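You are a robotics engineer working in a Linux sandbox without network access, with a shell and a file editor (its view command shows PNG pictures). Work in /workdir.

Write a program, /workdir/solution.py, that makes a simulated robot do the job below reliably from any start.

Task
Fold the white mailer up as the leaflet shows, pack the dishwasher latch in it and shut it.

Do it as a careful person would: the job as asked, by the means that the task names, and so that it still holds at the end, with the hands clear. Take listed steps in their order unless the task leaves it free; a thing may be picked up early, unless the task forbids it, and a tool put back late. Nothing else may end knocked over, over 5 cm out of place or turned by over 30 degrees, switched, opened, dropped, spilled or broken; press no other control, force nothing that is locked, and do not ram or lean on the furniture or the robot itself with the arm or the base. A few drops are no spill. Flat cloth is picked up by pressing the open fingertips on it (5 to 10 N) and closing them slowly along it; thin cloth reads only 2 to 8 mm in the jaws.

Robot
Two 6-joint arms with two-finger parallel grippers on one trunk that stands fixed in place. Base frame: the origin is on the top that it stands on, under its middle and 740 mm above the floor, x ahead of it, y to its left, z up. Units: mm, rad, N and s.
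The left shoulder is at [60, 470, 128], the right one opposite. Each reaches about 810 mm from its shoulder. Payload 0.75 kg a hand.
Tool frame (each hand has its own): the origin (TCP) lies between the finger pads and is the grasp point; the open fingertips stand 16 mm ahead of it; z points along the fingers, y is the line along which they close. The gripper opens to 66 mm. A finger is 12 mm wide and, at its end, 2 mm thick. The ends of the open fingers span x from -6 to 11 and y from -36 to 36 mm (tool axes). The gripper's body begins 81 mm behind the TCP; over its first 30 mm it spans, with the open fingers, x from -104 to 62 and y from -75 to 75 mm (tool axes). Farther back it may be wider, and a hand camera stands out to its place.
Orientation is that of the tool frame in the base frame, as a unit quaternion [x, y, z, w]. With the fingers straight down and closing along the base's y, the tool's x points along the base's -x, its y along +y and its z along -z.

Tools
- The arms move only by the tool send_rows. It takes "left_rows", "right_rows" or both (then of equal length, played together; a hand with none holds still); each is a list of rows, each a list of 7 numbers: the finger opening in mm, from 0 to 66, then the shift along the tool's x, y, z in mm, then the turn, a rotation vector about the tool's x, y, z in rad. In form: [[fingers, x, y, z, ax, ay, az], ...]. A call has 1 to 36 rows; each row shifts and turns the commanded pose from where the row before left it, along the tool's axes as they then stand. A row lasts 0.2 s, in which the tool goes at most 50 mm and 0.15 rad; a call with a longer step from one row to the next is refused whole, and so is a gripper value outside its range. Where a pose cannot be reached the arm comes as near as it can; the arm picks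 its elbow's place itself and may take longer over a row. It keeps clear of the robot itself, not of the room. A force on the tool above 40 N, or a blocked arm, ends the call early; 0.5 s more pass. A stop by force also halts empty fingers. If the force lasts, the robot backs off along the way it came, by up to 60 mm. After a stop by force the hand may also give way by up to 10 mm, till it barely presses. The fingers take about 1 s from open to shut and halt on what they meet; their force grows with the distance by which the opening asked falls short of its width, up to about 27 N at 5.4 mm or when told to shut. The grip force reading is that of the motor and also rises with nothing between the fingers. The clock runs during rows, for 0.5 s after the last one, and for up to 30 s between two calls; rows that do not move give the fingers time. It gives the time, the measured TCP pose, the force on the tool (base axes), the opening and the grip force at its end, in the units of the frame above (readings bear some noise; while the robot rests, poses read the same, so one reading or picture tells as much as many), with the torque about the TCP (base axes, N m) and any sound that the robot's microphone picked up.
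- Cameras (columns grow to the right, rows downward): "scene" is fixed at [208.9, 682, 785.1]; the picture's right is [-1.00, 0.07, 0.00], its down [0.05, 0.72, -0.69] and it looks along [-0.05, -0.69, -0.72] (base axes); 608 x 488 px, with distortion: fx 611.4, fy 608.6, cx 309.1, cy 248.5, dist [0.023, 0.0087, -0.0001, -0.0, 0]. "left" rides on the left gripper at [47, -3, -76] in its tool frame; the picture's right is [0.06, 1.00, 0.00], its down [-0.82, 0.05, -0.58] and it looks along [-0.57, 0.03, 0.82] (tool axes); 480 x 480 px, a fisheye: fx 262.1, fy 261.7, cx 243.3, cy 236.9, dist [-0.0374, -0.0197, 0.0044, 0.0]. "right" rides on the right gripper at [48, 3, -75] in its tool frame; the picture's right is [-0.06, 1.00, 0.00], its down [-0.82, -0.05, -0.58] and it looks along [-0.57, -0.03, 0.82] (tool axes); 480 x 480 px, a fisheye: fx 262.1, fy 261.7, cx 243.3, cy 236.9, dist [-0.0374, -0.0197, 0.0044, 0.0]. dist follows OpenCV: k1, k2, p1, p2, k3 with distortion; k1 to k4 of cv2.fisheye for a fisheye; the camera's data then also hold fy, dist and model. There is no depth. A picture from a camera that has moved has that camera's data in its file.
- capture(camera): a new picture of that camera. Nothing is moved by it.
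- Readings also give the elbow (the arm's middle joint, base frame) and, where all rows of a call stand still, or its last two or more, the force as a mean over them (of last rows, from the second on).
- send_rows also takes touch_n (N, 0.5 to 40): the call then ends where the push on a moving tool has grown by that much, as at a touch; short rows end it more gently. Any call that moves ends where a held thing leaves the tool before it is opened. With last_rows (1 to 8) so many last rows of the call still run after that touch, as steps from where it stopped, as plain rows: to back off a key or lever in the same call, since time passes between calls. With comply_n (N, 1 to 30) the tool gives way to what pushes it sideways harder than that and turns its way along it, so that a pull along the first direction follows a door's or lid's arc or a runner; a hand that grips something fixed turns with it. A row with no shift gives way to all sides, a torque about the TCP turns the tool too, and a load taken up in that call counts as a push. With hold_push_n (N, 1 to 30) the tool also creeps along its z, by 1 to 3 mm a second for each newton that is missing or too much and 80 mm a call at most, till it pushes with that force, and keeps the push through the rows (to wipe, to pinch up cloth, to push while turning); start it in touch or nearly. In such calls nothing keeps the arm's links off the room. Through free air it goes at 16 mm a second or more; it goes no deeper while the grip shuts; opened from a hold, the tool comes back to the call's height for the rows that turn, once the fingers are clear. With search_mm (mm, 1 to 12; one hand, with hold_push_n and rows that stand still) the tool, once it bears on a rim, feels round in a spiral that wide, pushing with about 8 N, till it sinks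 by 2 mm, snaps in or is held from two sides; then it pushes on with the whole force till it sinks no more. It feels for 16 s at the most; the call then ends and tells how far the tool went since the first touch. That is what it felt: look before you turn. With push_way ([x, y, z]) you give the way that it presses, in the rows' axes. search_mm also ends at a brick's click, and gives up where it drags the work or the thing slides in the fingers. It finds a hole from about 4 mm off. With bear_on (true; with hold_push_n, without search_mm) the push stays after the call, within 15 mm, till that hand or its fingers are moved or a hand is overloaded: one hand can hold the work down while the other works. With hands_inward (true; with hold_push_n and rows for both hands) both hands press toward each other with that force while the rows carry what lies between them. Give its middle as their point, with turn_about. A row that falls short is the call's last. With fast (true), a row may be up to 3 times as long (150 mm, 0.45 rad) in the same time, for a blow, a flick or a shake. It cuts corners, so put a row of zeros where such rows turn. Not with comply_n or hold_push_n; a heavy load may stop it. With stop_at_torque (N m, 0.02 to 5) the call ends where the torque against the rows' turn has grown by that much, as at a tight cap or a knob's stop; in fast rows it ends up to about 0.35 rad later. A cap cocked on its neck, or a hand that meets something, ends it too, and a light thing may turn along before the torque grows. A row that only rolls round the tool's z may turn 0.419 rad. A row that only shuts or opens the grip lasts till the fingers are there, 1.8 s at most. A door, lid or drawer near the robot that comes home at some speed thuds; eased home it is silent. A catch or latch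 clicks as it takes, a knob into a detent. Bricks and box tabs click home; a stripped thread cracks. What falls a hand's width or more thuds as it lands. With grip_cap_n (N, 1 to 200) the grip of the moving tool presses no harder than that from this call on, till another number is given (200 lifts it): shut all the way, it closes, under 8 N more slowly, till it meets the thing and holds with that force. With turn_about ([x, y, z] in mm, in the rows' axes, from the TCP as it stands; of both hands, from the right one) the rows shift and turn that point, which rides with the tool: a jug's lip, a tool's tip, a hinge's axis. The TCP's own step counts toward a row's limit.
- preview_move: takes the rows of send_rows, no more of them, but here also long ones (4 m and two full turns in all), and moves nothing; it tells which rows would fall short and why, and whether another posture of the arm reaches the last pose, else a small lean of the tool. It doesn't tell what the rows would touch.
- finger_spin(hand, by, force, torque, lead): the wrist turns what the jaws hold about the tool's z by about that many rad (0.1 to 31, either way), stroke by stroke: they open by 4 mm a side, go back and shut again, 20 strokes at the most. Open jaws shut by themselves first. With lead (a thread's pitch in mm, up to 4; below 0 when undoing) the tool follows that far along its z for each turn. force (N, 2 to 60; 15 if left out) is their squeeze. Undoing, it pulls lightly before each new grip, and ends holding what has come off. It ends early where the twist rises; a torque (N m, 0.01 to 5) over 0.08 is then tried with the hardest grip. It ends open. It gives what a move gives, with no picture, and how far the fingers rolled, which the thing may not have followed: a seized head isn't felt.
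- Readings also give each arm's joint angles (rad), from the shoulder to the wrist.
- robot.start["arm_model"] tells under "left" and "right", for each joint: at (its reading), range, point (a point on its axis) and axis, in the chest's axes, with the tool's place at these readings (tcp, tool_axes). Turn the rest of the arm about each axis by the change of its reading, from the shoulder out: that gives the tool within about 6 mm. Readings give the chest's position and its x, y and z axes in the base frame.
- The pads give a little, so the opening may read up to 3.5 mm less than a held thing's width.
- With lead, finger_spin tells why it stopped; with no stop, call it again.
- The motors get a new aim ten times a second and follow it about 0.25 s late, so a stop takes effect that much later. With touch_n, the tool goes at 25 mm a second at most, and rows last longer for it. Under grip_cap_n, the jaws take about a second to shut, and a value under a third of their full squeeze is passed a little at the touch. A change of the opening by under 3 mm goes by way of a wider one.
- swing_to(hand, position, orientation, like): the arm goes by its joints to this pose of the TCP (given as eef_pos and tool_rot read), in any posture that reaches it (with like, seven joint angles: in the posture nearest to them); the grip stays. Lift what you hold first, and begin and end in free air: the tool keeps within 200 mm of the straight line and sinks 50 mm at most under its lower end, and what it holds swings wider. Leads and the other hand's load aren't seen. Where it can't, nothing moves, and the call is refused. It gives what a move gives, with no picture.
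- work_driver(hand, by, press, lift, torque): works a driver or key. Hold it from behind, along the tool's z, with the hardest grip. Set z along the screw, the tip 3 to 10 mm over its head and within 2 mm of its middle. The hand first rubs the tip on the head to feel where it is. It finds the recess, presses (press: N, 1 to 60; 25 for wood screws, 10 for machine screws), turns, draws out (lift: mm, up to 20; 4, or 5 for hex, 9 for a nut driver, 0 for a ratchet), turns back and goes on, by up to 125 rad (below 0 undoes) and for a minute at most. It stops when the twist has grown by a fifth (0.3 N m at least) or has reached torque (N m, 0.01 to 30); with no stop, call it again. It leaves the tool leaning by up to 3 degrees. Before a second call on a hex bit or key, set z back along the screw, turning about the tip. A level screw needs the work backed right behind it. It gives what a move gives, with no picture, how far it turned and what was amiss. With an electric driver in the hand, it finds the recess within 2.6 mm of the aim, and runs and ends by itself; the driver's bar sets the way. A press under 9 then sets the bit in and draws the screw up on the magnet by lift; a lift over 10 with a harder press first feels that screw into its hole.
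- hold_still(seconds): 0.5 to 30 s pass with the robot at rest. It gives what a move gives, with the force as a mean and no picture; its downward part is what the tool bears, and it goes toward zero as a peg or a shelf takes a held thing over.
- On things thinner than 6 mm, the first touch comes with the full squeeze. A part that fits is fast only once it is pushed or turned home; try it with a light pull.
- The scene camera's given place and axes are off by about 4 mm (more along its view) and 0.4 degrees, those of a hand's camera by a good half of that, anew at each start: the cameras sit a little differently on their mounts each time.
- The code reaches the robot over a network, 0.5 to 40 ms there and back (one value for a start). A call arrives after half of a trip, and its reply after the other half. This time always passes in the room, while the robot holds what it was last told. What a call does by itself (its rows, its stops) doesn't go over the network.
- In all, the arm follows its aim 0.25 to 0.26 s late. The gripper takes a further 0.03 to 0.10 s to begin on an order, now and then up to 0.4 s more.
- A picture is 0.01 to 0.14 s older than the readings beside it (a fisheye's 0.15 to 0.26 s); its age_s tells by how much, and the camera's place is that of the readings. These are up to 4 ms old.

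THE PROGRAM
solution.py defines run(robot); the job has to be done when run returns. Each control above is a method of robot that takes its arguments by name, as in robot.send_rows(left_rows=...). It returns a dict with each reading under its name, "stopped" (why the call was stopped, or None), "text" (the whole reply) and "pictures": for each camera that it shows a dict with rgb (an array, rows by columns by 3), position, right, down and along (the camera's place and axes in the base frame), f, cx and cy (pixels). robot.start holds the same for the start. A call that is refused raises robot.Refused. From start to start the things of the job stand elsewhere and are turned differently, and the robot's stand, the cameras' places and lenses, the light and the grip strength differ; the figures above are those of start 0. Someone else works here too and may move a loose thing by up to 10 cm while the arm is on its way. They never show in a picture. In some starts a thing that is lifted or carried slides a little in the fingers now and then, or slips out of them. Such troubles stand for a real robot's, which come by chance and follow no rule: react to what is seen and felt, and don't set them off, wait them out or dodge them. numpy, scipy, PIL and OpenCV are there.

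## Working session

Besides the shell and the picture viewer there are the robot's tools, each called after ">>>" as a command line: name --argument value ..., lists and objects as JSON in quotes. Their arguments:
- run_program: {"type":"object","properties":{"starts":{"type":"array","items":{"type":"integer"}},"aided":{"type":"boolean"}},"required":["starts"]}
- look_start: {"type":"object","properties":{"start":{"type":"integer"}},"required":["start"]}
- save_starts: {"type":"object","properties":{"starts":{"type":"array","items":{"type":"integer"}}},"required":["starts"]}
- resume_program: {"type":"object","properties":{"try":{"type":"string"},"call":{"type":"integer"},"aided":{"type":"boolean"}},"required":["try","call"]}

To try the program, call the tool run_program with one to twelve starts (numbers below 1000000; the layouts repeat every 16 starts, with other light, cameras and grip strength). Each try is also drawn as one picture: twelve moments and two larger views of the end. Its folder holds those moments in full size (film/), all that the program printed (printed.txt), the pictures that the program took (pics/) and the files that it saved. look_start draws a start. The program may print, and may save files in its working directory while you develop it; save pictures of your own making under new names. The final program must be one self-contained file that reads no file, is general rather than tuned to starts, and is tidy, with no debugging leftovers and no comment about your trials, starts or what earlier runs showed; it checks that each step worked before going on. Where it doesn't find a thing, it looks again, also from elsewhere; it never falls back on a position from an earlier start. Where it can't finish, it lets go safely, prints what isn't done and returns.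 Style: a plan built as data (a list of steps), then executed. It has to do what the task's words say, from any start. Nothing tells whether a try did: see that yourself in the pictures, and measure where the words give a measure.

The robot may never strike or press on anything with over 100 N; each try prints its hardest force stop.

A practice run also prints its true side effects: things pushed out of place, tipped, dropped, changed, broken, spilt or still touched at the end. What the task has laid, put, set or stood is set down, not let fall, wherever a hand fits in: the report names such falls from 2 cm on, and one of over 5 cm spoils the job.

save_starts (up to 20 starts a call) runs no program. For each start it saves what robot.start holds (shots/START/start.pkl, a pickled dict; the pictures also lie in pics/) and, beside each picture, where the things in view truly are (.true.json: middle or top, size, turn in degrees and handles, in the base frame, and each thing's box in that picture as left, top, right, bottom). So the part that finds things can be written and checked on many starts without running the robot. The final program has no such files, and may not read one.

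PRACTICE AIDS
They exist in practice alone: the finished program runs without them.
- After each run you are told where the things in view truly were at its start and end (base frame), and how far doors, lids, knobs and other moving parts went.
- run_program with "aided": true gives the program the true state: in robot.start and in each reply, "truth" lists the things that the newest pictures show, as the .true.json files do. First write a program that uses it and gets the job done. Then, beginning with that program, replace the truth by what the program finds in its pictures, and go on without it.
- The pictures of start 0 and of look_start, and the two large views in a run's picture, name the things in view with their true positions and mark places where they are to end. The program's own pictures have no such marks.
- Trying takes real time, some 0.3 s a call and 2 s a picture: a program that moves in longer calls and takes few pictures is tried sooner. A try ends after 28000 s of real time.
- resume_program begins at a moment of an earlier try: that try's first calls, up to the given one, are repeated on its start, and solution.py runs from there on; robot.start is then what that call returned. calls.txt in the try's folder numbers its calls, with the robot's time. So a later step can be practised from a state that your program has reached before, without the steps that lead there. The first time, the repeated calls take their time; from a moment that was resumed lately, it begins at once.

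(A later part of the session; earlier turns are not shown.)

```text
truly, parts that move: white mailer left front ear turns from 90 (shut) to 0 (open) degrees: -0 at the start, -26.2 to 157.3 on the way, 89.5 at the end; white mailer left inner wall turns from 90 (shut) to 0 (open) degrees: 0 at the start, 0 to 105.3 on the way, 97.1 at the end; white mailer right front ear turns from 90 (shut) to 0 (open) degrees: -0 at the start, -26.2 to 154.7 on the way, 89.6 at the end; white mailer left wall top turns from 90 (shut) to 0 (open) degrees: 0 at the start, 0 to 102.5 on the way, 82.1 at the end; white mailer left outer wall turns from 90 (shut) to 0 (open) degrees: -0 at the start, -0 to 90.5 on the way, 89.5 at the end; white mailer front wall turns from 90 (shut) to 0 (open) degrees: 0 at the start, 0 to 145.6 on the way, 87.5 at the end; white mailer right outer wall turns from 90 (shut) to 0 (open) degrees: -0 at the start, -0.1 to 90.5 on the way, 89.4 at the end; white mailer right wall top turns from 90 (shut) to 0 (open) degrees: 0 at the start, 0 to 101.2 on the way, 86.7 at the end
The latch is packed and the mailer is shut.

start 56: the program ran to its end; ended at 1057 s after 535 calls; force stops 0; side effects: none; picture: runs/074_start56/film.png
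truly, at the start (base frame, mm): white mailer middle [117.0, -155.0, 2.0], turned 81.0 degrees; dishwasher latch middle [155.0, 166.0, 12.0], turned -10.0 degrees; white mailer inside top [113.0, -154.0, 3.0], turned 81.0 degrees; white mailer left front ear middle [178.0, -281.0, 2.0], turned to -0.0 degrees (shut 90.0, open 0.0); white mailer left inner wall middle [89.0, -329.0, 2.0], turned to 0.0 degrees (shut 90.0, open 0.0); white mailer left wall top middle [93.0, -301.0, 2.0], turned to 0.0 degrees (shut 90.0, open 0.0); white mailer left outer wall middle [98.0, -272.0, 2.0], turned to -0.0 degrees (shut 90.0, open 0.0); white mailer front wall middle [198.0, -168.0, 2.0], turned to 0.0 degrees (shut 90.0, open 0.0); white mailer left back ear middle [19.0, -255.0, 2.0], turned to 0.0 degrees (shut 90.0, open 0.0)
truly, at the end (base frame, mm): white mailer right wall top middle [228.0, 42.0, 52.0], turned to 93.9 degrees (shut 90.0, open 0.0); white mailer left wall top middle [152.0, -121.0, 53.0], turned to 81.7 degrees (shut 90.0, open 0.0); white mailer right lid wing middle [225.0, 34.0, 32.0], turned to 91.5 degrees (shut 90.0, open 0.0); white mailer right outer wall middle [230.0, 45.0, 27.0], turned to 89.5 degrees (shut 90.0, open 0.0); white mailer right inner wall middle [227.0, 39.0, 27.0], turned to 85.3 degrees (shut 90.0, open 0.0); white mailer left lid wing middle [156.0, -113.0, 32.0], turned to 92.7 degrees (shut 90.0, open 0.0); white mailer left inner wall middle [154.0, -118.0, 28.0], turned to 97.4 degrees (shut 90.0, open 0.0); white mailer left outer wall middle [151.0, -124.0, 27.0], turned to 89.5 degrees (shut 90.0, open 0.0); white mailer lid middle [190.0, -39.0, 50.0], turned to 91.0 degrees (shut 90.0, open 0.0); white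 mailer front wall middle [242.0, -64.0, 27.0], turned to 87.6 degrees (shut 90.0, open 0.0); white mailer tuck flap middle [239.0, -62.0, 26.0], turned to 88.5 degrees (shut 90.0, open 0.0); white mailer back wall middle [140.0, -16.0, 27.0], turned to 91.4 degrees (shut 90.0, open 0.0)
truly, parts that move: white mailer left front ear turns from 90 (shut) to 0 (open) degrees: -0 at the start, -23.7 to 157.8 on the way, 89.5 at the end; white mailer left inner wall turns from 90 (shut) to 0 (open) degrees: 0 at the start, 0 to 107.1 on the way, 97.4 at the end; white mailer left wall top turns from 90 (shut) to 0 (open) degrees: 0 at the start, 0 to 102.1 on the way, 81.7 at the end; white mailer left outer wall turns from 90 (shut) to 0 (open) degrees: -0 at the start, -0 to 89.8 on the way, 89.5 at the end; white mailer front wall turns from 90 (shut) to 0 (open) degrees: 0 at the start, 0 to 144.6 on the way, 87.6 at the end; white mailer left back ear turns from 90 (shut) to 0 (open) degrees: 0 at the start, -6.8 to 152.2 on the way, 89.5 at the end; white mailer right inner wall turns from 90 (shut) to 0 (open) degrees: 0 at the start, 0 to 109.9 on the way, 85.3 at the end; white mailer right wall top turns from 90 (shut) to 0 (open) degrees: 0 at the start, 0 to 103.5 on the way, 93.9 at the end
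The latch is packed and the mailer is shut.

start 58: the program ran to its end; ended at 1042 s after 535 calls; force stops 0; side effects: none; picture: runs/074_start58/film.png
truly, at the start (base frame, mm): white mailer middle [192.0, -127.0, 2.0], turned 83.0 degrees; dishwasher latch middle [75.0, 308.0, 12.0], turned 117.0 degrees; white mailer inside top [188.0, -126.0, 3.0], turned 83.0 degrees; white mailer front wall middle [273.0, -137.0, 2.0], turned to 0.0 degrees (shut 90.0, open 0.0); white mailer left front ear middle [257.0, -251.0, 2.0], turned to -0.0 degrees (shut 90.0, open 0.0); white mailer right inner wall middle [215.0, 48.0, 2.0], turned to 0.0 degrees (shut 90.0, open 0.0); white mailer right front ear middle [287.0, -24.0, 2.0], turned to -0.0 degrees (shut 90.0, open 0.0); white mailer right wall top middle [211.0, 20.0, 2.0], turned to 0.0 degrees (shut 90.0, open 0.0); white mailer right outer wall middle [207.0, -9.0, 2.0], turned to -0.0 degrees (shut 90.0, open 0.0); white mailer left outer wall middle [177.0, -245.0, 2.0], turned to -0.0 degrees (shut 90.0, open 0.0); white mailer left wall top middle [173.0, -274.0, 2.0], turned to 0.0 degrees (shut 90.0, open 0.0); white mailer left inner wall middle [169.0, -302.0, 2.0], turned to 0.0 degrees (shut 90.0, open 0.0); white mailer back wall middle [110.0, -116.0, 2.0], turned to -0.0 degrees (shut 90.0, open 0.0); white mailer right back ear middle [127.0, -3.0, 2.0], turned to 0.0 degrees (shut 90.0, open 0.0); white mailer left back ear middle [97.0, -230.0, 2.0], turned to 0.0 degrees (shut 90.0, open 0.0); white mailer lid middle [31.0, -106.0, 2.0], turned to -0.0 degrees (shut 90.0, open 0.0)
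truly, at the end (base frame, mm): white mailer right wall top middle [230.0, 47.0, 53.0], turned to 82.9 degrees (shut 90.0, open 0.0); white mailer left wall top middle [159.0, -119.0, 53.0], turned to 81.9 degrees (shut 90.0, open 0.0); white mailer right lid wing middle [226.0, 38.0, 32.0], turned to 94.0 degrees (shut 90.0, open 0.0); white mailer right outer wall middle [231.0, 50.0, 27.0], turned to 89.5 degrees (shut 90.0, open 0.0); white mailer right inner wall middle [228.0, 44.0, 28.0], turned to 96.2 degrees (shut 90.0, open 0.0); white mailer left lid wing middle [163.0, -110.0, 32.0], turned to 95.3 degrees (shut 90.0, open 0.0); white mailer left inner wall middle [160.0, -115.0, 28.0], turned to 97.2 degrees (shut 90.0, open 0.0); white mailer left outer wall middle [157.0, -122.0, 27.0], turned to 89.5 degrees (shut 90.0, open 0.0); white mailer lid middle [194.0, -35.0, 50.0], turned to 90.9 degrees (shut 90.0, open 0.0); white mailer front wall middle [247.0, -58.0, 27.0], turned to 87.6 degrees (shut 90.0, open 0.0); white mailer tuck flap middle [244.0, -57.0, 26.0], turned to 88.6 degrees (shut 90.0, open 0.0); white mailer back wall middle [143.0, -14.0, 27.0], turned to 91.5 degrees (shut 90.0, open 0.0)
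truly, parts that move: white mailer front wall turns from 90 (shut) to 0 (open) degrees: 0 at the start, 0 to 144.9 on the way, 87.6 at the end; white mailer left front ear turns from 90 (shut) to 0 (open) degrees: -0 at the start, -24.4 to 157.2 on the way, 89.5 at the end; white mailer right inner wall turns from 90 (shut) to 0 (open) degrees: 0 at the start, 0 to 109.2 on the way, 96.2 at the end; white mailer right front ear turns from 90 (shut) to 0 (open) degrees: -0 at the start, -24.4 to 155.9 on the way, 89.5 at the end; white mailer right wall top turns from 90 (shut) to 0 (open) degrees: 0 at the start, 0 to 91.6 on the way, 82.9 at the end; white mailer right outer wall turns from 90 (shut) to 0 (open) degrees: -0 at the start, -0.1 to 90.4 on the way, 89.5 at the end; white mailer left outer wall turns from 90 (shut) to 0 (open) degrees: -0 at the start, -0 to 89.8 on the way, 89.5 at the end; white mailer left wall top turns from 90 (shut) to 0 (open) degrees: 0 at the start, 0 to 98 on the way, 81.9 at the end
The latch is packed and the mailer is shut.

start 61: the program ran to its end; ended at 1041 s after 527 calls; force stops 0; side effects: none; picture: runs/074_start61/film.png
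truly, at the start (base frame, mm): white mailer middle [202.0, -15.0, 2.0], turned 125.0 degrees; dishwasher latch middle [105.0, 213.0, 12.0], turned -47.0 degrees; white mailer inside top [198.0, -18.0, 3.0], turned 125.0 degrees; white mailer left front ear middle [333.0, -63.0, 2.0], turned to -0.0 degrees (shut 90.0, open 0.0); white mailer front wall middle [269.0, 31.0, 2.0], turned to 0.0 degrees (shut 90.0, open 0.0); white mailer left outer wall middle [270.0, -113.0, 2.0], turned to -0.0 degrees (shut 90.0, open 0.0); white mailer left wall top middle [286.0, -137.0, 2.0], turned to 0.0 degrees (shut 90.0, open 0.0); white mailer left inner wall middle [302.0, -160.0, 2.0], turned to 0.0 degrees (shut 90.0, open 0.0); white mailer left back ear middle [201.0, -156.0, 2.0], turned to 0.0 degrees (shut 90.0, open 0.0); white mailer back wall middle [134.0, -62.0, 2.0], turned to -0.0 degrees (shut 90.0, open 0.0); white mailer right front ear middle [203.0, 125.0, 2.0], turned to -0.0 degrees (shut 90.0, open 0.0); white mailer right outer wall middle [134.0, 82.0, 2.0], turned to -0.0 degrees (shut 90.0, open 0.0); white mailer right wall top middle [117.0, 106.0, 2.0], turned to 0.0 degrees (shut 90.0, open 0.0); white mailer right back ear middle [70.0, 33.0, 2.0], turned to 0.0 degrees (shut 90.0, open 0.0); white mailer left lid wing middle [124.0, -192.0, 2.0], turned to 0.0 degrees (shut 90.0, open 0.0); white mailer lid middle [68.0, -108.0, 2.0], turned to -0.0 degrees (shut 90.0, open 0.0)
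truly, at the end (base frame, mm): white mailer right wall top middle [228.0, 49.0, 53.0], turned to 81.5 degrees (shut 90.0, open 0.0); white mailer left wall top middle [155.0, -116.0, 53.0], turned to 81.4 degrees (shut 90.0, open 0.0); white mailer right lid wing middle [225.0, 40.0, 32.0], turned to 92.3 degrees (shut 90.0, open 0.0); white mailer right outer wall middle [229.0, 52.0, 27.0], turned to 89.5 degrees (shut 90.0, open 0.0); white mailer right inner wall middle [226.0, 45.0, 29.0], turned to 97.6 degrees (shut 90.0, open 0.0); white mailer right front ear middle [259.0, 35.0, 28.0], turned to 89.4 degrees (shut 90.0, open 0.0); white mailer left lid wing middle [159.0, -108.0, 32.0], turned to 95.4 degrees (shut 90.0, open 0.0); white mailer left inner wall middle [156.0, -113.0, 29.0], turned to 97.7 degrees (shut 90.0, open 0.0); white mailer left outer wall middle [154.0, -119.0, 27.0], turned to 89.5 degrees (shut 90.0, open 0.0); white mailer lid middle [191.0, -34.0, 50.0], turned to 90.9 degrees (shut 90.0, open 0.0); white mailer front wall middle [245.0, -58.0, 27.0], turned to 84.2 degrees (shut 90.0, open 0.0); white mailer tuck flap middle [241.0, -55.0, 26.0], turned to 88.4 degrees (shut 90.0, open 0.0); white mailer back wall middle [140.0, -11.0, 27.0], turned to 91.5 degrees (shut 90.0, open 0.0)
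truly, parts that move: white mailer left front ear turns from 90 (shut) to 0 (open) degrees: -0 at the start, -24.8 to 160.8 on the way, 89.5 at the end; white mailer front wall turns from 90 (shut) to 0 (open) degrees: 0 at the start, 0 to 145.1 on the way, 84.2 at the end; white mailer left outer wall turns from 90 (shut) to 0 (open) degrees: -0 at the start, -0 to 89.9 on the way, 89.5 at the end; white mailer left wall top turns from 90 (shut) to 0 (open) degrees: 0 at the start, 0 to 102.8 on the way, 81.4 at the end; white mailer left inner wall turns from 90 (shut) to 0 (open) degrees: 0 at the start, 0 to 109.1 on the way, 97.7 at the end; white mailer left back ear turns from 90 (shut) to 0 (open) degrees: 0 at the start, -6.6 to 151 on the way, 89.5 at the end; white mailer back wall turns from 90 (shut) to 0 (open) degrees: -0 at the start, -0 to 91.5 on the way, 91.5 at the end; white mailer right front ear turns from 90 (shut) to 0 (open) degrees: -0 at the start, -24.8 to 159.3 on the way, 89.4 at the end
The latch is packed and the mailer is shut.

start 64: the program ran to its end; ended at 1077 s after 550 calls; force stops 0; side effects: none; picture: runs/074_start64/film.png
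truly, at the start (base frame, mm): white mailer middle [142.0, -12.0, 2.0], turned 84.0 degrees; dishwasher latch middle [146.0, 270.0, 12.0], turned -144.0 degrees; white mailer inside top [138.0, -11.0, 3.0], turned 84.0 degrees; white mailer front wall middle [223.0, -20.0, 2.0], turned to 0.0 degrees (shut 90.0, open 0.0); white mailer right front ear middle [235.0, 94.0, 2.0], turned to -0.0 degrees (shut 90.0, open 0.0); white mailer left front ear middle [210.0, -134.0, 2.0], turned to -0.0 degrees (shut 90.0, open 0.0); white mailer right outer wall middle [155.0, 107.0, 2.0], turned to -0.0 degrees (shut 90.0, open 0.0); white mailer right wall top middle [158.0, 135.0, 2.0], turned to 0.0 degrees (shut 90.0, open 0.0); white mailer left outer wall middle [129.0, -130.0, 2.0], turned to -0.0 degrees (shut 90.0, open 0.0); white mailer right inner wall middle [162.0, 164.0, 2.0], turned to 0.0 degrees (shut 90.0, open 0.0); white mailer left wall top middle [126.0, -158.0, 2.0], turned to 0.0 degrees (shut 90.0, open 0.0); white mailer left inner wall middle [123.0, -187.0, 2.0], turned to 0.0 degrees (shut 90.0, open 0.0); white mailer back wall middle [61.0, -2.0, 2.0], turned to -0.0 degrees (shut 90.0, open 0.0); white mailer right back ear middle [75.0, 111.0, 2.0], turned to 0.0 degrees (shut 90.0, open 0.0); white mailer left back ear middle [49.0, -117.0, 2.0], turned to 0.0 degrees (shut 90.0, open 0.0); white mailer lid middle [-19.0, 6.0, 2.0], turned to -0.0 degrees (shut 90.0, open 0.0)
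truly, at the end (base frame, mm): white mailer right wall top middle [229.0, 46.0, 52.0], turned to 95.0 degrees (shut 90.0, open 0.0); white mailer left wall top middle [152.0, -117.0, 53.0], turned to 81.0 degrees (shut 90.0, open 0.0); white mailer right lid wing middle [225.0, 38.0, 32.0], turned to 92.1 degrees (shut 90.0, open 0.0); white mailer right outer wall middle [230.0, 49.0, 27.0], turned to 89.5 degrees (shut 90.0, open 0.0); white mailer right inner wall middle [227.0, 43.0, 27.0], turned to 85.1 degrees (shut 90.0, open 0.0); white mailer left lid wing middle [157.0, -109.0, 32.0], turned to 95.7 degrees (shut 90.0, open 0.0); white mailer left inner wall middle [154.0, -114.0, 29.0], turned to 98.1 degrees (shut 90.0, open 0.0); white mailer left outer wall middle [151.0, -120.0, 27.0], turned to 89.5 degrees (shut 90.0, open 0.0); white mailer lid middle [190.0, -36.0, 50.0], turned to 90.9 degrees (shut 90.0, open 0.0); white mailer front wall middle [242.0, -60.0, 27.0], turned to 88.9 degrees (shut 90.0, open 0.0); white mailer back wall middle [140.0, -12.0, 27.0], turned to 91.5 degrees (shut 90.0, open 0.0)
truly, parts that move: white mailer front wall turns from 90 (shut) to 0 (open) degrees: 0 at the start, 0 to 144.8 on the way, 88.9 at the end; white mailer right front ear turns from 90 (shut) to 0 (open) degrees: -0 at the start, -24 to 156.8 on the way, 89.5 at the end; white mailer left front ear turns from 90 (shut) to 0 (open) degrees: -0 at the start, -24 to 157 on the way, 89.5 at the end; white mailer right outer wall turns from 90 (shut) to 0 (open) degrees: -0 at the start, -0.1 to 90.4 on the way, 89.5 at the end; white mailer right wall top turns from 90 (shut) to 0 (open) degrees: 0 at the start, 0 to 100 on the way, 95 at the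 end; white mailer left outer wall turns from 90 (shut) to 0 (open) degrees: -0 at the start, -0.1 to 89.9 on the way, 89.5 at the end; white mailer right inner wall turns from 90 (shut) to 0 (open) degrees: 0 at the start, 0 to 109.2 on the way, 85.1 at the end; white mailer left wall top turns from 90 (shut) to 0 (open) degrees: 0 at the start, 0 to 103.1 on the way, 81 at the end
The latch is packed and the mailer is shut.

start 66: the program ran to its end; ended at 977 s after 536 calls; force stops 0; side effects: none; picture: runs/074_start66/film.png
truly, at the start (base frame, mm): white mailer middle [227.0, 16.0, 2.0], turned 117.0 degrees; dishwasher latch middle [97.0, 273.0, 12.0], turned -6.0 degrees; white mailer inside top [223.0, 14.0, 3.0], turned 117.0 degrees; white mailer left front ear middle [351.0, -50.0, 2.0], turned to -0.0 degrees (shut 90.0, open 0.0); white mailer left outer wall middle [281.0, -91.0, 2.0], turned to -0.0 degrees (shut 90.0, open 0.0); white mailer front wall middle [300.0, 52.0, 2.0], turned to 0.0 degrees (shut 90.0, open 0.0); white mailer left wall top middle [294.0, -116.0, 2.0], turned to 0.0 degrees (shut 90.0, open 0.0); white mailer left inner wall middle [306.0, -142.0, 2.0], turned to 0.0 degrees (shut 90.0, open 0.0); white mailer left back ear middle [206.0, -123.0, 2.0], turned to 0.0 degrees (shut 90.0, open 0.0); white mailer back wall middle [154.0, -21.0, 2.0], turned to -0.0 degrees (shut 90.0, open 0.0); white mailer right front ear middle [247.0, 154.0, 2.0], turned to -0.0 degrees (shut 90.0, open 0.0); white mailer right outer wall middle [173.0, 122.0, 2.0], turned to -0.0 degrees (shut 90.0, open 0.0); white mailer left lid wing middle [126.0, -148.0, 2.0], turned to 0.0 degrees (shut 90.0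, open 0.0); white mailer lid middle [82.0, -57.0, 2.0], turned to -0.0 degrees (shut 90.0, open 0.0); white mailer right wall top middle [160.0, 148.0, 2.0], turned to 0.0 degrees (shut 90.0, open 0.0); white mailer right back ear middle [103.0, 82.0, 2.0], turned to 0.0 degrees (shut 90.0, open 0.0)
truly, at the end (base frame, mm): white mailer middle [199.0, -36.0, 2.0], turned 65.0 degrees; dishwasher latch middle [55.0, 331.0, 12.0], turned -5.0 degrees; white mailer inside top [195.0, -34.0, 3.0], turned 65.0 degrees; white mailer right lid wing middle [199.0, 53.0, 109.0], turned to 93.6 degrees (shut 90.0, open 0.0); white mailer tuck flap middle [149.0, -12.0, 184.0], turned to 0.1 degrees (shut 90.0, open 0.0); white mailer right wall top middle [237.0, 46.0, 53.0], turned to 84.6 degrees (shut 90.0, open 0.0); white mailer lid middle [149.0, -13.0, 107.0], turned to -1.3 degrees (shut 90.0, open 0.0); white mailer right outer wall middle [238.0, 49.0, 27.0], turned to 89.5 degrees (shut 90.0, open 0.0); white mailer right inner wall middle [235.0, 43.0, 28.0], turned to 94.6 degrees (shut 90.0, open 0.0); white mailer left front ear middle [191.0, -132.0, 27.0], turned to 89.5 degrees (shut 90.0, open 0.0); white mailer left wall top middle [161.0, -118.0, 53.0], turned to 81.4 degrees (shut 90.0, open 0.0); white mailer left lid wing middle [132.0, -93.0, 109.0], turned to 96.8 degrees (shut 90.0, open 0.0); white mailer back wall middle [148.0, -12.0, 27.0], turned to 91.3 degrees (shut 90.0, open 0.0); white mailer left outer wall middle [160.0, -121.0, 27.0], turned to 89.5 degrees (shut 90.0, open 0.0); white mailer left inner wall middle [163.0, -114.0, 29.0], turned to 97.7 degrees (shut 90.0, open 0.0); white mailer front wall middle [252.0, -60.0,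 27.0], turned to 86.0 degrees (shut 90.0, open 0.0)
truly, parts that move: white mailer left front ear turns from 90 (shut) to 0 (open) degrees: -0 at the start, -26.8 to 158.6 on the way, 89.5 at the end; white mailer left outer wall turns from 90 (shut) to 0 (open) degrees: -0 at the start, -0 to 90 on the way, 89.5 at the end; white mailer front wall turns from 90 (shut) to 0 (open) degrees: 0 at the start, 0 to 145.8 on the way, 86 at the end; white mailer left wall top turns from 90 (shut) to 0 (open) degrees: 0 at the start, 0 to 103.9 on the way, 81.4 at the end; white mailer left inner wall turns from 90 (shut) to 0 (open) degrees: 0 at the start, 0 to 108.3 on the way, 97.7 at the end; white mailer left back ear turns from 90 (shut) to 0 (open) degrees: 0 at the start, -5.7 to 152.1 on the way, 89.5 at the end; white mailer back wall turns from 90 (shut) to 0 (open) degrees: -0 at the start, -0 to 91.5 on the way, 91.3 at the end; white mailer right front ear turns from 90 (shut) to 0 (open) degrees: -0 at the start, -26.8 to 158 on the way, 89.5 at the end
Trying to pack the latch: the left hand cannot reach.
Trying to pack the latch: a pose is out of reach.
Trying to pack the latch: a pose is out of reach.
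Not done: pack the latch; crease the lid; shut the lid

start 67: the program ran to its end; ended at 1061 s after 531 calls; force stops 0; side effects: none; picture: runs/074_start67/film.png
truly, at the start (base frame, mm): white mailer middle [184.0, -114.0, 2.0], turned 78.0 degrees; dishwasher latch middle [182.0, 199.0, 12.0], turned 51.0 degrees; white mailer inside top [180.0, -113.0, 3.0], turned 78.0 degrees; white mailer right front ear middle [286.0, -18.0, 2.0], turned to -0.0 degrees (shut 90.0, open 0.0); white mailer right inner wall middle [220.0, 59.0, 2.0], turned to 0.0 degrees (shut 90.0, open 0.0); white mailer right wall top middle [214.0, 31.0, 2.0], turned to 0.0 degrees (shut 90.0, open 0.0); white mailer right outer wall middle [208.0, 3.0, 2.0], turned to -0.0 degrees (shut 90.0, open 0.0); white mailer left front ear middle [239.0, -242.0, 2.0], turned to -0.0 degrees (shut 90.0, open 0.0); white mailer right back ear middle [128.0, 15.0, 2.0], turned to 0.0 degrees (shut 90.0, open 0.0); white mailer front wall middle [264.0, -130.0, 2.0], turned to 0.0 degrees (shut 90.0, open 0.0); white mailer left outer wall middle [159.0, -230.0, 2.0], turned to -0.0 degrees (shut 90.0, open 0.0); white mailer left wall top middle [154.0, -258.0, 2.0], turned to 0.0 degrees (shut 90.0, open 0.0); white mailer left inner wall middle [148.0, -286.0, 2.0], turned to 0.0 degrees (shut 90.0, open 0.0); white mailer back wall middle [103.0, -97.0, 2.0], turned to -0.0 degrees (shut 90.0, open 0.0); white mailer right lid wing middle [44.0, 18.0, 2.0], turned to 0.0 degrees (shut 90.0, open 0.0); white mailer left back ear middle [81.0, -209.0, 2.0], turned to 0.0 degrees (shut 90.0, open 0.0)
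truly, at the end (base frame, mm): white mailer right wall top middle [228.0, 38.0, 53.0], turned to 83.5 degrees (shut 90.0, open 0.0); white mailer left wall top middle [158.0, -128.0, 53.0], turned to 82.4 degrees (shut 90.0, open 0.0); white mailer left front ear middle [190.0, -142.0, 28.0], turned to 89.4 degrees (shut 90.0, open 0.0); white mailer right lid wing middle [224.0, 28.0, 32.0], turned to 96.3 degrees (shut 90.0, open 0.0); white mailer right outer wall middle [229.0, 41.0, 27.0], turned to 89.5 degrees (shut 90.0, open 0.0); white mailer right inner wall middle [226.0, 34.0, 28.0], turned to 95.6 degrees (shut 90.0, open 0.0); white mailer left lid wing middle [162.0, -119.0, 32.0], turned to 97.2 degrees (shut 90.0, open 0.0); white mailer left inner wall middle [159.0, -125.0, 28.0], turned to 96.8 degrees (shut 90.0, open 0.0); white mailer left outer wall middle [156.0, -131.0, 27.0], turned to 89.5 degrees (shut 90.0, open 0.0); white mailer lid middle [192.0, -45.0, 50.0], turned to 91.2 degrees (shut 90.0, open 0.0); white mailer front wall middle [247.0, -68.0, 27.0], turned to 83.7 degrees (shut 90.0, open 0.0); white mailer tuck flap middle [242.0, -66.0, 26.0], turned to 88.1 degrees (shut 90.0, open 0.0); white mailer back wall middle [141.0, -24.0, 27.0], turned to 91.2 degrees (shut 90.0, open 0.0)
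truly, parts that move: white mailer right front ear turns from 90 (shut) to 0 (open) degrees: -0 at the start, -23.9 to 158.3 on the way, 89.7 at the end; white mailer right inner wall turns from 90 (shut) to 0 (open) degrees: 0 at the start, 0 to 109.4 on the way, 95.6 at the end; white mailer right wall top turns from 90 (shut) to 0 (open) degrees: 0 at the start, 0 to 97.4 on the way, 83.5 at the end; white mailer right outer wall turns from 90 (shut) to 0 (open) degrees: -0 at the start, -0.1 to 90.1 on the way, 89.5 at the end; white mailer left front ear turns from 90 (shut) to 0 (open) degrees: -0 at the start, -23.9 to 157.1 on the way, 89.4 at the end; white mailer right back ear turns from 90 (shut) to 0 (open) degrees: 0 at the start, -6 to 152 on the way, 89.5 at the end; white mailer front wall turns from 90 (shut) to 0 (open) degrees: 0 at the start, 0 to 144.7 on the way, 83.7 at the end; white mailer left outer wall turns from 90 (shut) to 0 (open) degrees: -0 at the start, -0 to 90 on the way, 89.5 at the end
The latch is packed and the mailer is shut.

start 71: the program ran to its end; ended at 1027 s after 515 calls; force stops 0; side effects: none; picture: runs/074_start71/film.png
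truly, at the start (base frame, mm): white mailer middle [196.0, -85.0, 2.0], turned 66.0 degrees; dishwasher latch middle [11.0, 198.0, 12.0], turned -119.0 degrees; white mailer inside top [192.0, -84.0, 3.0], turned 66.0 degrees; white mailer right inner wall middle [267.0, 76.0, 2.0], turned to 0.0 degrees (shut 90.0, open 0.0); white mailer right wall top middle [256.0, 50.0, 2.0], turned to 0.0 degrees (shut 90.0, open 0.0); white mailer right front ear middle [316.0, -13.0, 2.0], turned to -0.0 degrees (shut 90.0, open 0.0); white mailer left front ear middle [224.0, -223.0, 2.0], turned to -0.0 degrees (shut 90.0, open 0.0); white mailer front wall middle [271.0, -118.0, 2.0], turned to 0.0 degrees (shut 90.0, open 0.0); white mailer right outer wall middle [244.0, 24.0, 2.0], turned to -0.0 degrees (shut 90.0, open 0.0); white mailer left outer wall middle [148.0, -194.0, 2.0], turned to -0.0 degrees (shut 90.0, open 0.0); white mailer left wall top middle [136.0, -221.0, 2.0], turned to 0.0 degrees (shut 90.0, open 0.0); white mailer right back ear middle [168.0, 52.0, 2.0], turned to 0.0 degrees (shut 90.0, open 0.0); white mailer left inner wall middle [125.0, -247.0, 2.0], turned to 0.0 degrees (shut 90.0, open 0.0); white mailer left back ear middle [76.0, -158.0, 2.0], turned to 0.0 degrees (shut 90.0, open 0.0); white mailer back wall middle [121.0, -52.0, 2.0], turned to -0.0 degrees (shut 90.0, open 0.0); white mailer right lid wing middle [86.0, 73.0, 2.0], turned to 0.0 degrees (shut 90.0, open 0.0)
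truly, at the end (base frame, mm): white mailer middle [193.0, -36.0, 2.0], turned 66.0 degrees; white mailer right wall top middle [230.0, 47.0, 52.0], turned to 93.8 degrees (shut 90.0, open 0.0); white mailer left wall top middle [156.0, -118.0, 53.0], turned to 82.4 degrees (shut 90.0, open 0.0); white mailer right lid wing middle [227.0, 38.0, 32.0], turned to 93.6 degrees (shut 90.0, open 0.0); white mailer right outer wall middle [231.0, 50.0, 27.0], turned to 89.5 degrees (shut 90.0, open 0.0); white mailer right inner wall middle [228.0, 43.0, 27.0], turned to 85.4 degrees (shut 90.0, open 0.0); white mailer left front ear middle [187.0, -132.0, 28.0], turned to 89.4 degrees (shut 90.0, open 0.0); white mailer left lid wing middle [161.0, -109.0, 32.0], turned to 96.2 degrees (shut 90.0, open 0.0); white mailer left inner wall middle [158.0, -114.0, 28.0], turned to 96.7 degrees (shut 90.0, open 0.0); white mailer left outer wall middle [155.0, -121.0, 27.0], turned to 89.5 degrees (shut 90.0, open 0.0); white mailer lid middle [193.0, -35.0, 50.0], turned to 90.9 degrees (shut 90.0, open 0.0); white mailer front wall middle [246.0, -60.0, 27.0], turned to 85.4 degrees (shut 90.0, open 0.0); white mailer tuck flap middle [242.0, -58.0, 26.0], turned to 88.5 degrees (shut 90.0, open 0.0); white mailer back wall middle [142.0, -13.0, 27.0], turned to 91.5 degrees (shut 90.0, open 0.0)
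truly, parts that move: white mailer right inner wall turns from 90 (shut) to 0 (open) degrees: 0 at the start, 0 to 110 on the way, 85.4 at the end; white mailer right wall top turns from 90 (shut) to 0 (open) degrees: 0 at the start, 0 to 98 on the way, 93.8 at the end; white mailer right front ear turns from 90 (shut) to 0 (open) degrees: -0 at the start, -27.9 to 160.5 on the way, 89.5 at the end; white mailer left front ear turns from 90 (shut) to 0 (open) degrees: -0 at the start, -27.9 to 157.4 on the way, 89.4 at the end; white mailer front wall turns from 90 (shut) to 0 (open) degrees: 0 at the start, 0 to 146.6 on the way, 85.4 at the end; white mailer right outer wall turns from 90 (shut) to 0 (open) degrees: -0 at the start, -0.1 to 90.4 on the way, 89.5 at the end; white mailer left outer wall turns from 90 (shut) to 0 (open) degrees: -0 at the start, -0 to 89.9 on the way, 89.5 at the end; white mailer left wall top turns from 90 (shut) to 0 (open) degrees: 0 at the start, 0 to 104.7 on the way, 82.4 at the end
The latch is packed and the mailer is shut.

start 76: the program ran to its end; ended at 1002 s after 546 calls; force stops 0; side effects: none; picture: runs/074_start76/film.png
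truly, at the start (base frame, mm): white mailer middle [130.0, -202.0, 2.0], turned 102.0 degrees; dishwasher latch middle [60.0, 148.0, 12.0], turned 100.0 degrees; white mailer inside top [126.0, -203.0, 3.0], turned 102.0 degrees; white mailer left front ear middle [233.0, -298.0, 2.0], turned to -0.0 degrees (shut 90.0, open 0.0); white mailer left inner wall middle [167.0, -375.0, 2.0], turned to 0.0 degrees (shut 90.0, open 0.0); white mailer left wall top middle [161.0, -347.0, 2.0], turned to 0.0 degrees (shut 90.0, open 0.0); white mailer left outer wall middle [155.0, -319.0, 2.0], turned to -0.0 degrees (shut 90.0, open 0.0); white mailer front wall middle [210.0, -185.0, 2.0], turned to 0.0 degrees (shut 90.0, open 0.0); white mailer left back ear middle [75.0, -331.0, 2.0], turned to 0.0 degrees (shut 90.0, open 0.0); white mailer back wall middle [50.0, -220.0, 2.0], turned to -0.0 degrees (shut 90.0, open 0.0); white mailer right front ear middle [185.0, -74.0, 2.0], turned to -0.0 degrees (shut 90.0, open 0.0); white mailer left lid wing middle [-10.0, -335.0, 2.0], turned to 0.0 degrees (shut 90.0, open 0.0); white mailer right outer wall middle [105.0, -86.0, 2.0], turned to -0.0 degrees (shut 90.0, open 0.0); white mailer right wall top middle [99.0, -58.0, 2.0], turned to 0.0 degrees (shut 90.0, open 0.0)
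truly, at the end (base frame, mm): white mailer middle [192.0, -35.0, 2.0], turned 66.0 degrees; dishwasher latch middle [11.0, 317.0, 12.0], turned 133.0 degrees; white mailer inside top [189.0, -33.0, 3.0], turned 66.0 degrees; white mailer right lid wing middle [192.0, 54.0, 109.0], turned to 91.8 degrees (shut 90.0, open 0.0); white mailer tuck flap middle [142.0, -12.0, 184.0], turned to 0.1 degrees (shut 90.0, open 0.0); white mailer lid middle [142.0, -12.0, 107.0], turned to -1.3 degrees (shut 90.0, open 0.0); white mailer right wall top middle [229.0, 47.0, 53.0], turned to 85.3 degrees (shut 90.0, open 0.0); white mailer right outer wall middle [231.0, 50.0, 27.0], turned to 89.5 degrees (shut 90.0, open 0.0); white mailer right inner wall middle [228.0, 44.0, 28.0], turned to 93.8 degrees (shut 90.0, open 0.0); white mailer back wall middle [141.0, -12.0, 27.0], turned to 91.3 degrees (shut 90.0, open 0.0); white mailer left lid wing middle [125.0, -93.0, 109.0], turned to 94.6 degrees (shut 90.0, open 0.0); white mailer left wall top middle [155.0, -117.0, 53.0], turned to 81.7 degrees (shut 90.0, open 0.0); white mailer left outer wall middle [154.0, -120.0, 27.0], turned to 89.5 degrees (shut 90.0, open 0.0); white mailer left inner wall middle [157.0, -114.0, 28.0], turned to 97.4 degrees (shut 90.0, open 0.0); white mailer front wall middle [244.0, -59.0, 27.0], turned to 88.2 degrees (shut 90.0, open 0.0)
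truly, parts that move: white mailer left front ear turns from 90 (shut) to 0 (open) degrees: -0 at the start, -25.3 to 157.9 on the way, 89.5 at the end; white mailer left inner wall turns from 90 (shut) to 0 (open) degrees: 0 at the start, 0 to 106.4 on the way, 97.4 at the end; white mailer left wall top turns from 90 (shut) to 0 (open) degrees: 0 at the start, 0 to 102.5 on the way, 81.7 at the end; white mailer left outer wall turns from 90 (shut) to 0 (open) degrees: -0 at the start, -0 to 89.8 on the way, 89.5 at the end; white mailer front wall turns from 90 (shut) to 0 (open) degrees: 0 at the start, 0 to 145.2 on the way, 88.2 at the end; white mailer left back ear turns from 90 (shut) to 0 (open) degrees: 0 at the start, -4.6 to 152.7 on the way, 89.5 at the end; white mailer back wall turns from 90 (shut) to 0 (open) degrees: -0 at the start, -0 to 91.5 on the way, 91.3 at the end; white mailer right front ear turns from 90 (shut) to 0 (open) degrees: -0 at the start, -25.3 to 156.1 on the way, 89.5 at the end
Trying to pack the latch: a pose is out of reach.
Trying to pack the latch: a pose is out of reach.
Trying to pack the latch: a pose is out of reach.
Not done: pack the latch; crease the lid; shut the lid

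start 78: the program ran to its end; ended at 1060 s after 534 calls; force stops 0; side effects: none; picture: runs/074_start78/film.png
truly, at the start (base frame, mm): white mailer middle [275.0, -146.0, 2.0], turned 82.0 degrees; dishwasher latch middle [162.0, 182.0, 12.0], turned -111.0 degrees; white mailer inside top [271.0, -145.0, 3.0], turned 82.0 degrees; white mailer right inner wall middle [299.0, 29.0, 2.0], turned to 0.0 degrees (shut 90.0, open 0.0); white mailer right wall top middle [295.0, 1.0, 2.0], turned to 0.0 degrees (shut 90.0, open 0.0); white mailer right outer wall middle [291.0, -28.0, 2.0], turned to -0.0 degrees (shut 90.0, open 0.0); white mailer right front ear middle [370.0, -43.0, 2.0], turned to -0.0 degrees (shut 90.0, open 0.0); white mailer right back ear middle [210.0, -21.0, 2.0], turned to 0.0 degrees (shut 90.0, open 0.0); white mailer front wall middle [356.0, -157.0, 2.0], turned to -0.0 degrees (shut 90.0, open 0.0); white mailer left outer wall middle [259.0, -264.0, 2.0], turned to -0.0 degrees (shut 90.0, open 0.0); white mailer left front ear middle [339.0, -270.0, 2.0], turned to -0.0 degrees (shut 90.0, open 0.0); white mailer left wall top middle [255.0, -292.0, 2.0], turned to 0.0 degrees (shut 90.0, open 0.0); white mailer back wall middle [193.0, -135.0, 2.0], turned to -0.0 degrees (shut 90.0, open 0.0); white mailer left back ear middle [179.0, -248.0, 2.0], turned to 0.0 degrees (shut 90.0, open 0.0); white mailer left inner wall middle [251.0, -320.0, 2.0], turned to 0.0 degrees (shut 90.0, open 0.0); white mailer right lid wing middle [126.0, -24.0, 2.0], turned to 0.0 degrees (shut 90.0, open 0.0)
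truly, at the end (base frame, mm): white mailer right wall top middle [226.0, 50.0, 52.0], turned to 93.5 degrees (shut 90.0, open 0.0); white mailer left wall top middle [152.0, -115.0, 53.0], turned to 82.7 degrees (shut 90.0, open 0.0); white mailer right lid wing middle [223.0, 41.0, 32.0], turned to 91.5 degrees (shut 90.0, open 0.0); white mailer right outer wall middle [227.0, 53.0, 27.0], turned to 89.5 degrees (shut 90.0, open 0.0); white mailer right inner wall middle [224.0, 46.0, 27.0], turned to 85.7 degrees (shut 90.0, open 0.0); white mailer left lid wing middle [156.0, -106.0, 32.0], turned to 97.1 degrees (shut 90.0, open 0.0); white mailer left inner wall middle [153.0, -111.0, 28.0], turned to 96.4 degrees (shut 90.0, open 0.0); white mailer left outer wall middle [150.0, -118.0, 27.0], turned to 89.5 degrees (shut 90.0, open 0.0); white mailer lid middle [188.0, -33.0, 50.0], turned to 91.0 degrees (shut 90.0, open 0.0); white mailer front wall middle [242.0, -57.0, 27.0], turned to 85.3 degrees (shut 90.0, open 0.0); white mailer tuck flap middle [238.0, -55.0, 26.0], turned to 88.4 degrees (shut 90.0, open 0.0); white mailer back wall middle [138.0, -10.0, 27.0], turned to 91.4 degrees (shut 90.0, open 0.0)
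truly, parts that move: white mailer right inner wall turns from 90 (shut) to 0 (open) degrees: 0 at the start, 0 to 109.2 on the way, 85.7 at the end; white mailer right wall top turns from 90 (shut) to 0 (open) degrees: 0 at the start, 0 to 102.2 on the way, 93.5 at the end; white mailer right outer wall turns from 90 (shut) to 0 (open) degrees: -0 at the start, -0.1 to 90.1 on the way, 89.5 at the end; white mailer right front ear turns from 90 (shut) to 0 (open) degrees: -0 at the start, -23.5 to 157.6 on the way, 89.4 at the end; white mailer right back ear turns from 90 (shut) to 0 (open) degrees: 0 at the start, -6.1 to 151.1 on the way, 89.5 at the end; white mailer front wall turns from 90 (shut) to 0 (open) degrees: -0 at the start, -0 to 144.6 on the way, 85.3 at the end; white mailer left outer wall turns from 90 (shut) to 0 (open) degrees: -0 at the start, -0 to 90.5 on the way, 89.5 at the end; white mailer left front ear turns from 90 (shut) to 0 (open) degrees: -0 at the start, -23.5 to 157.3 on the way, 89.4 at the end
The latch is packed and the mailer is shut.
```

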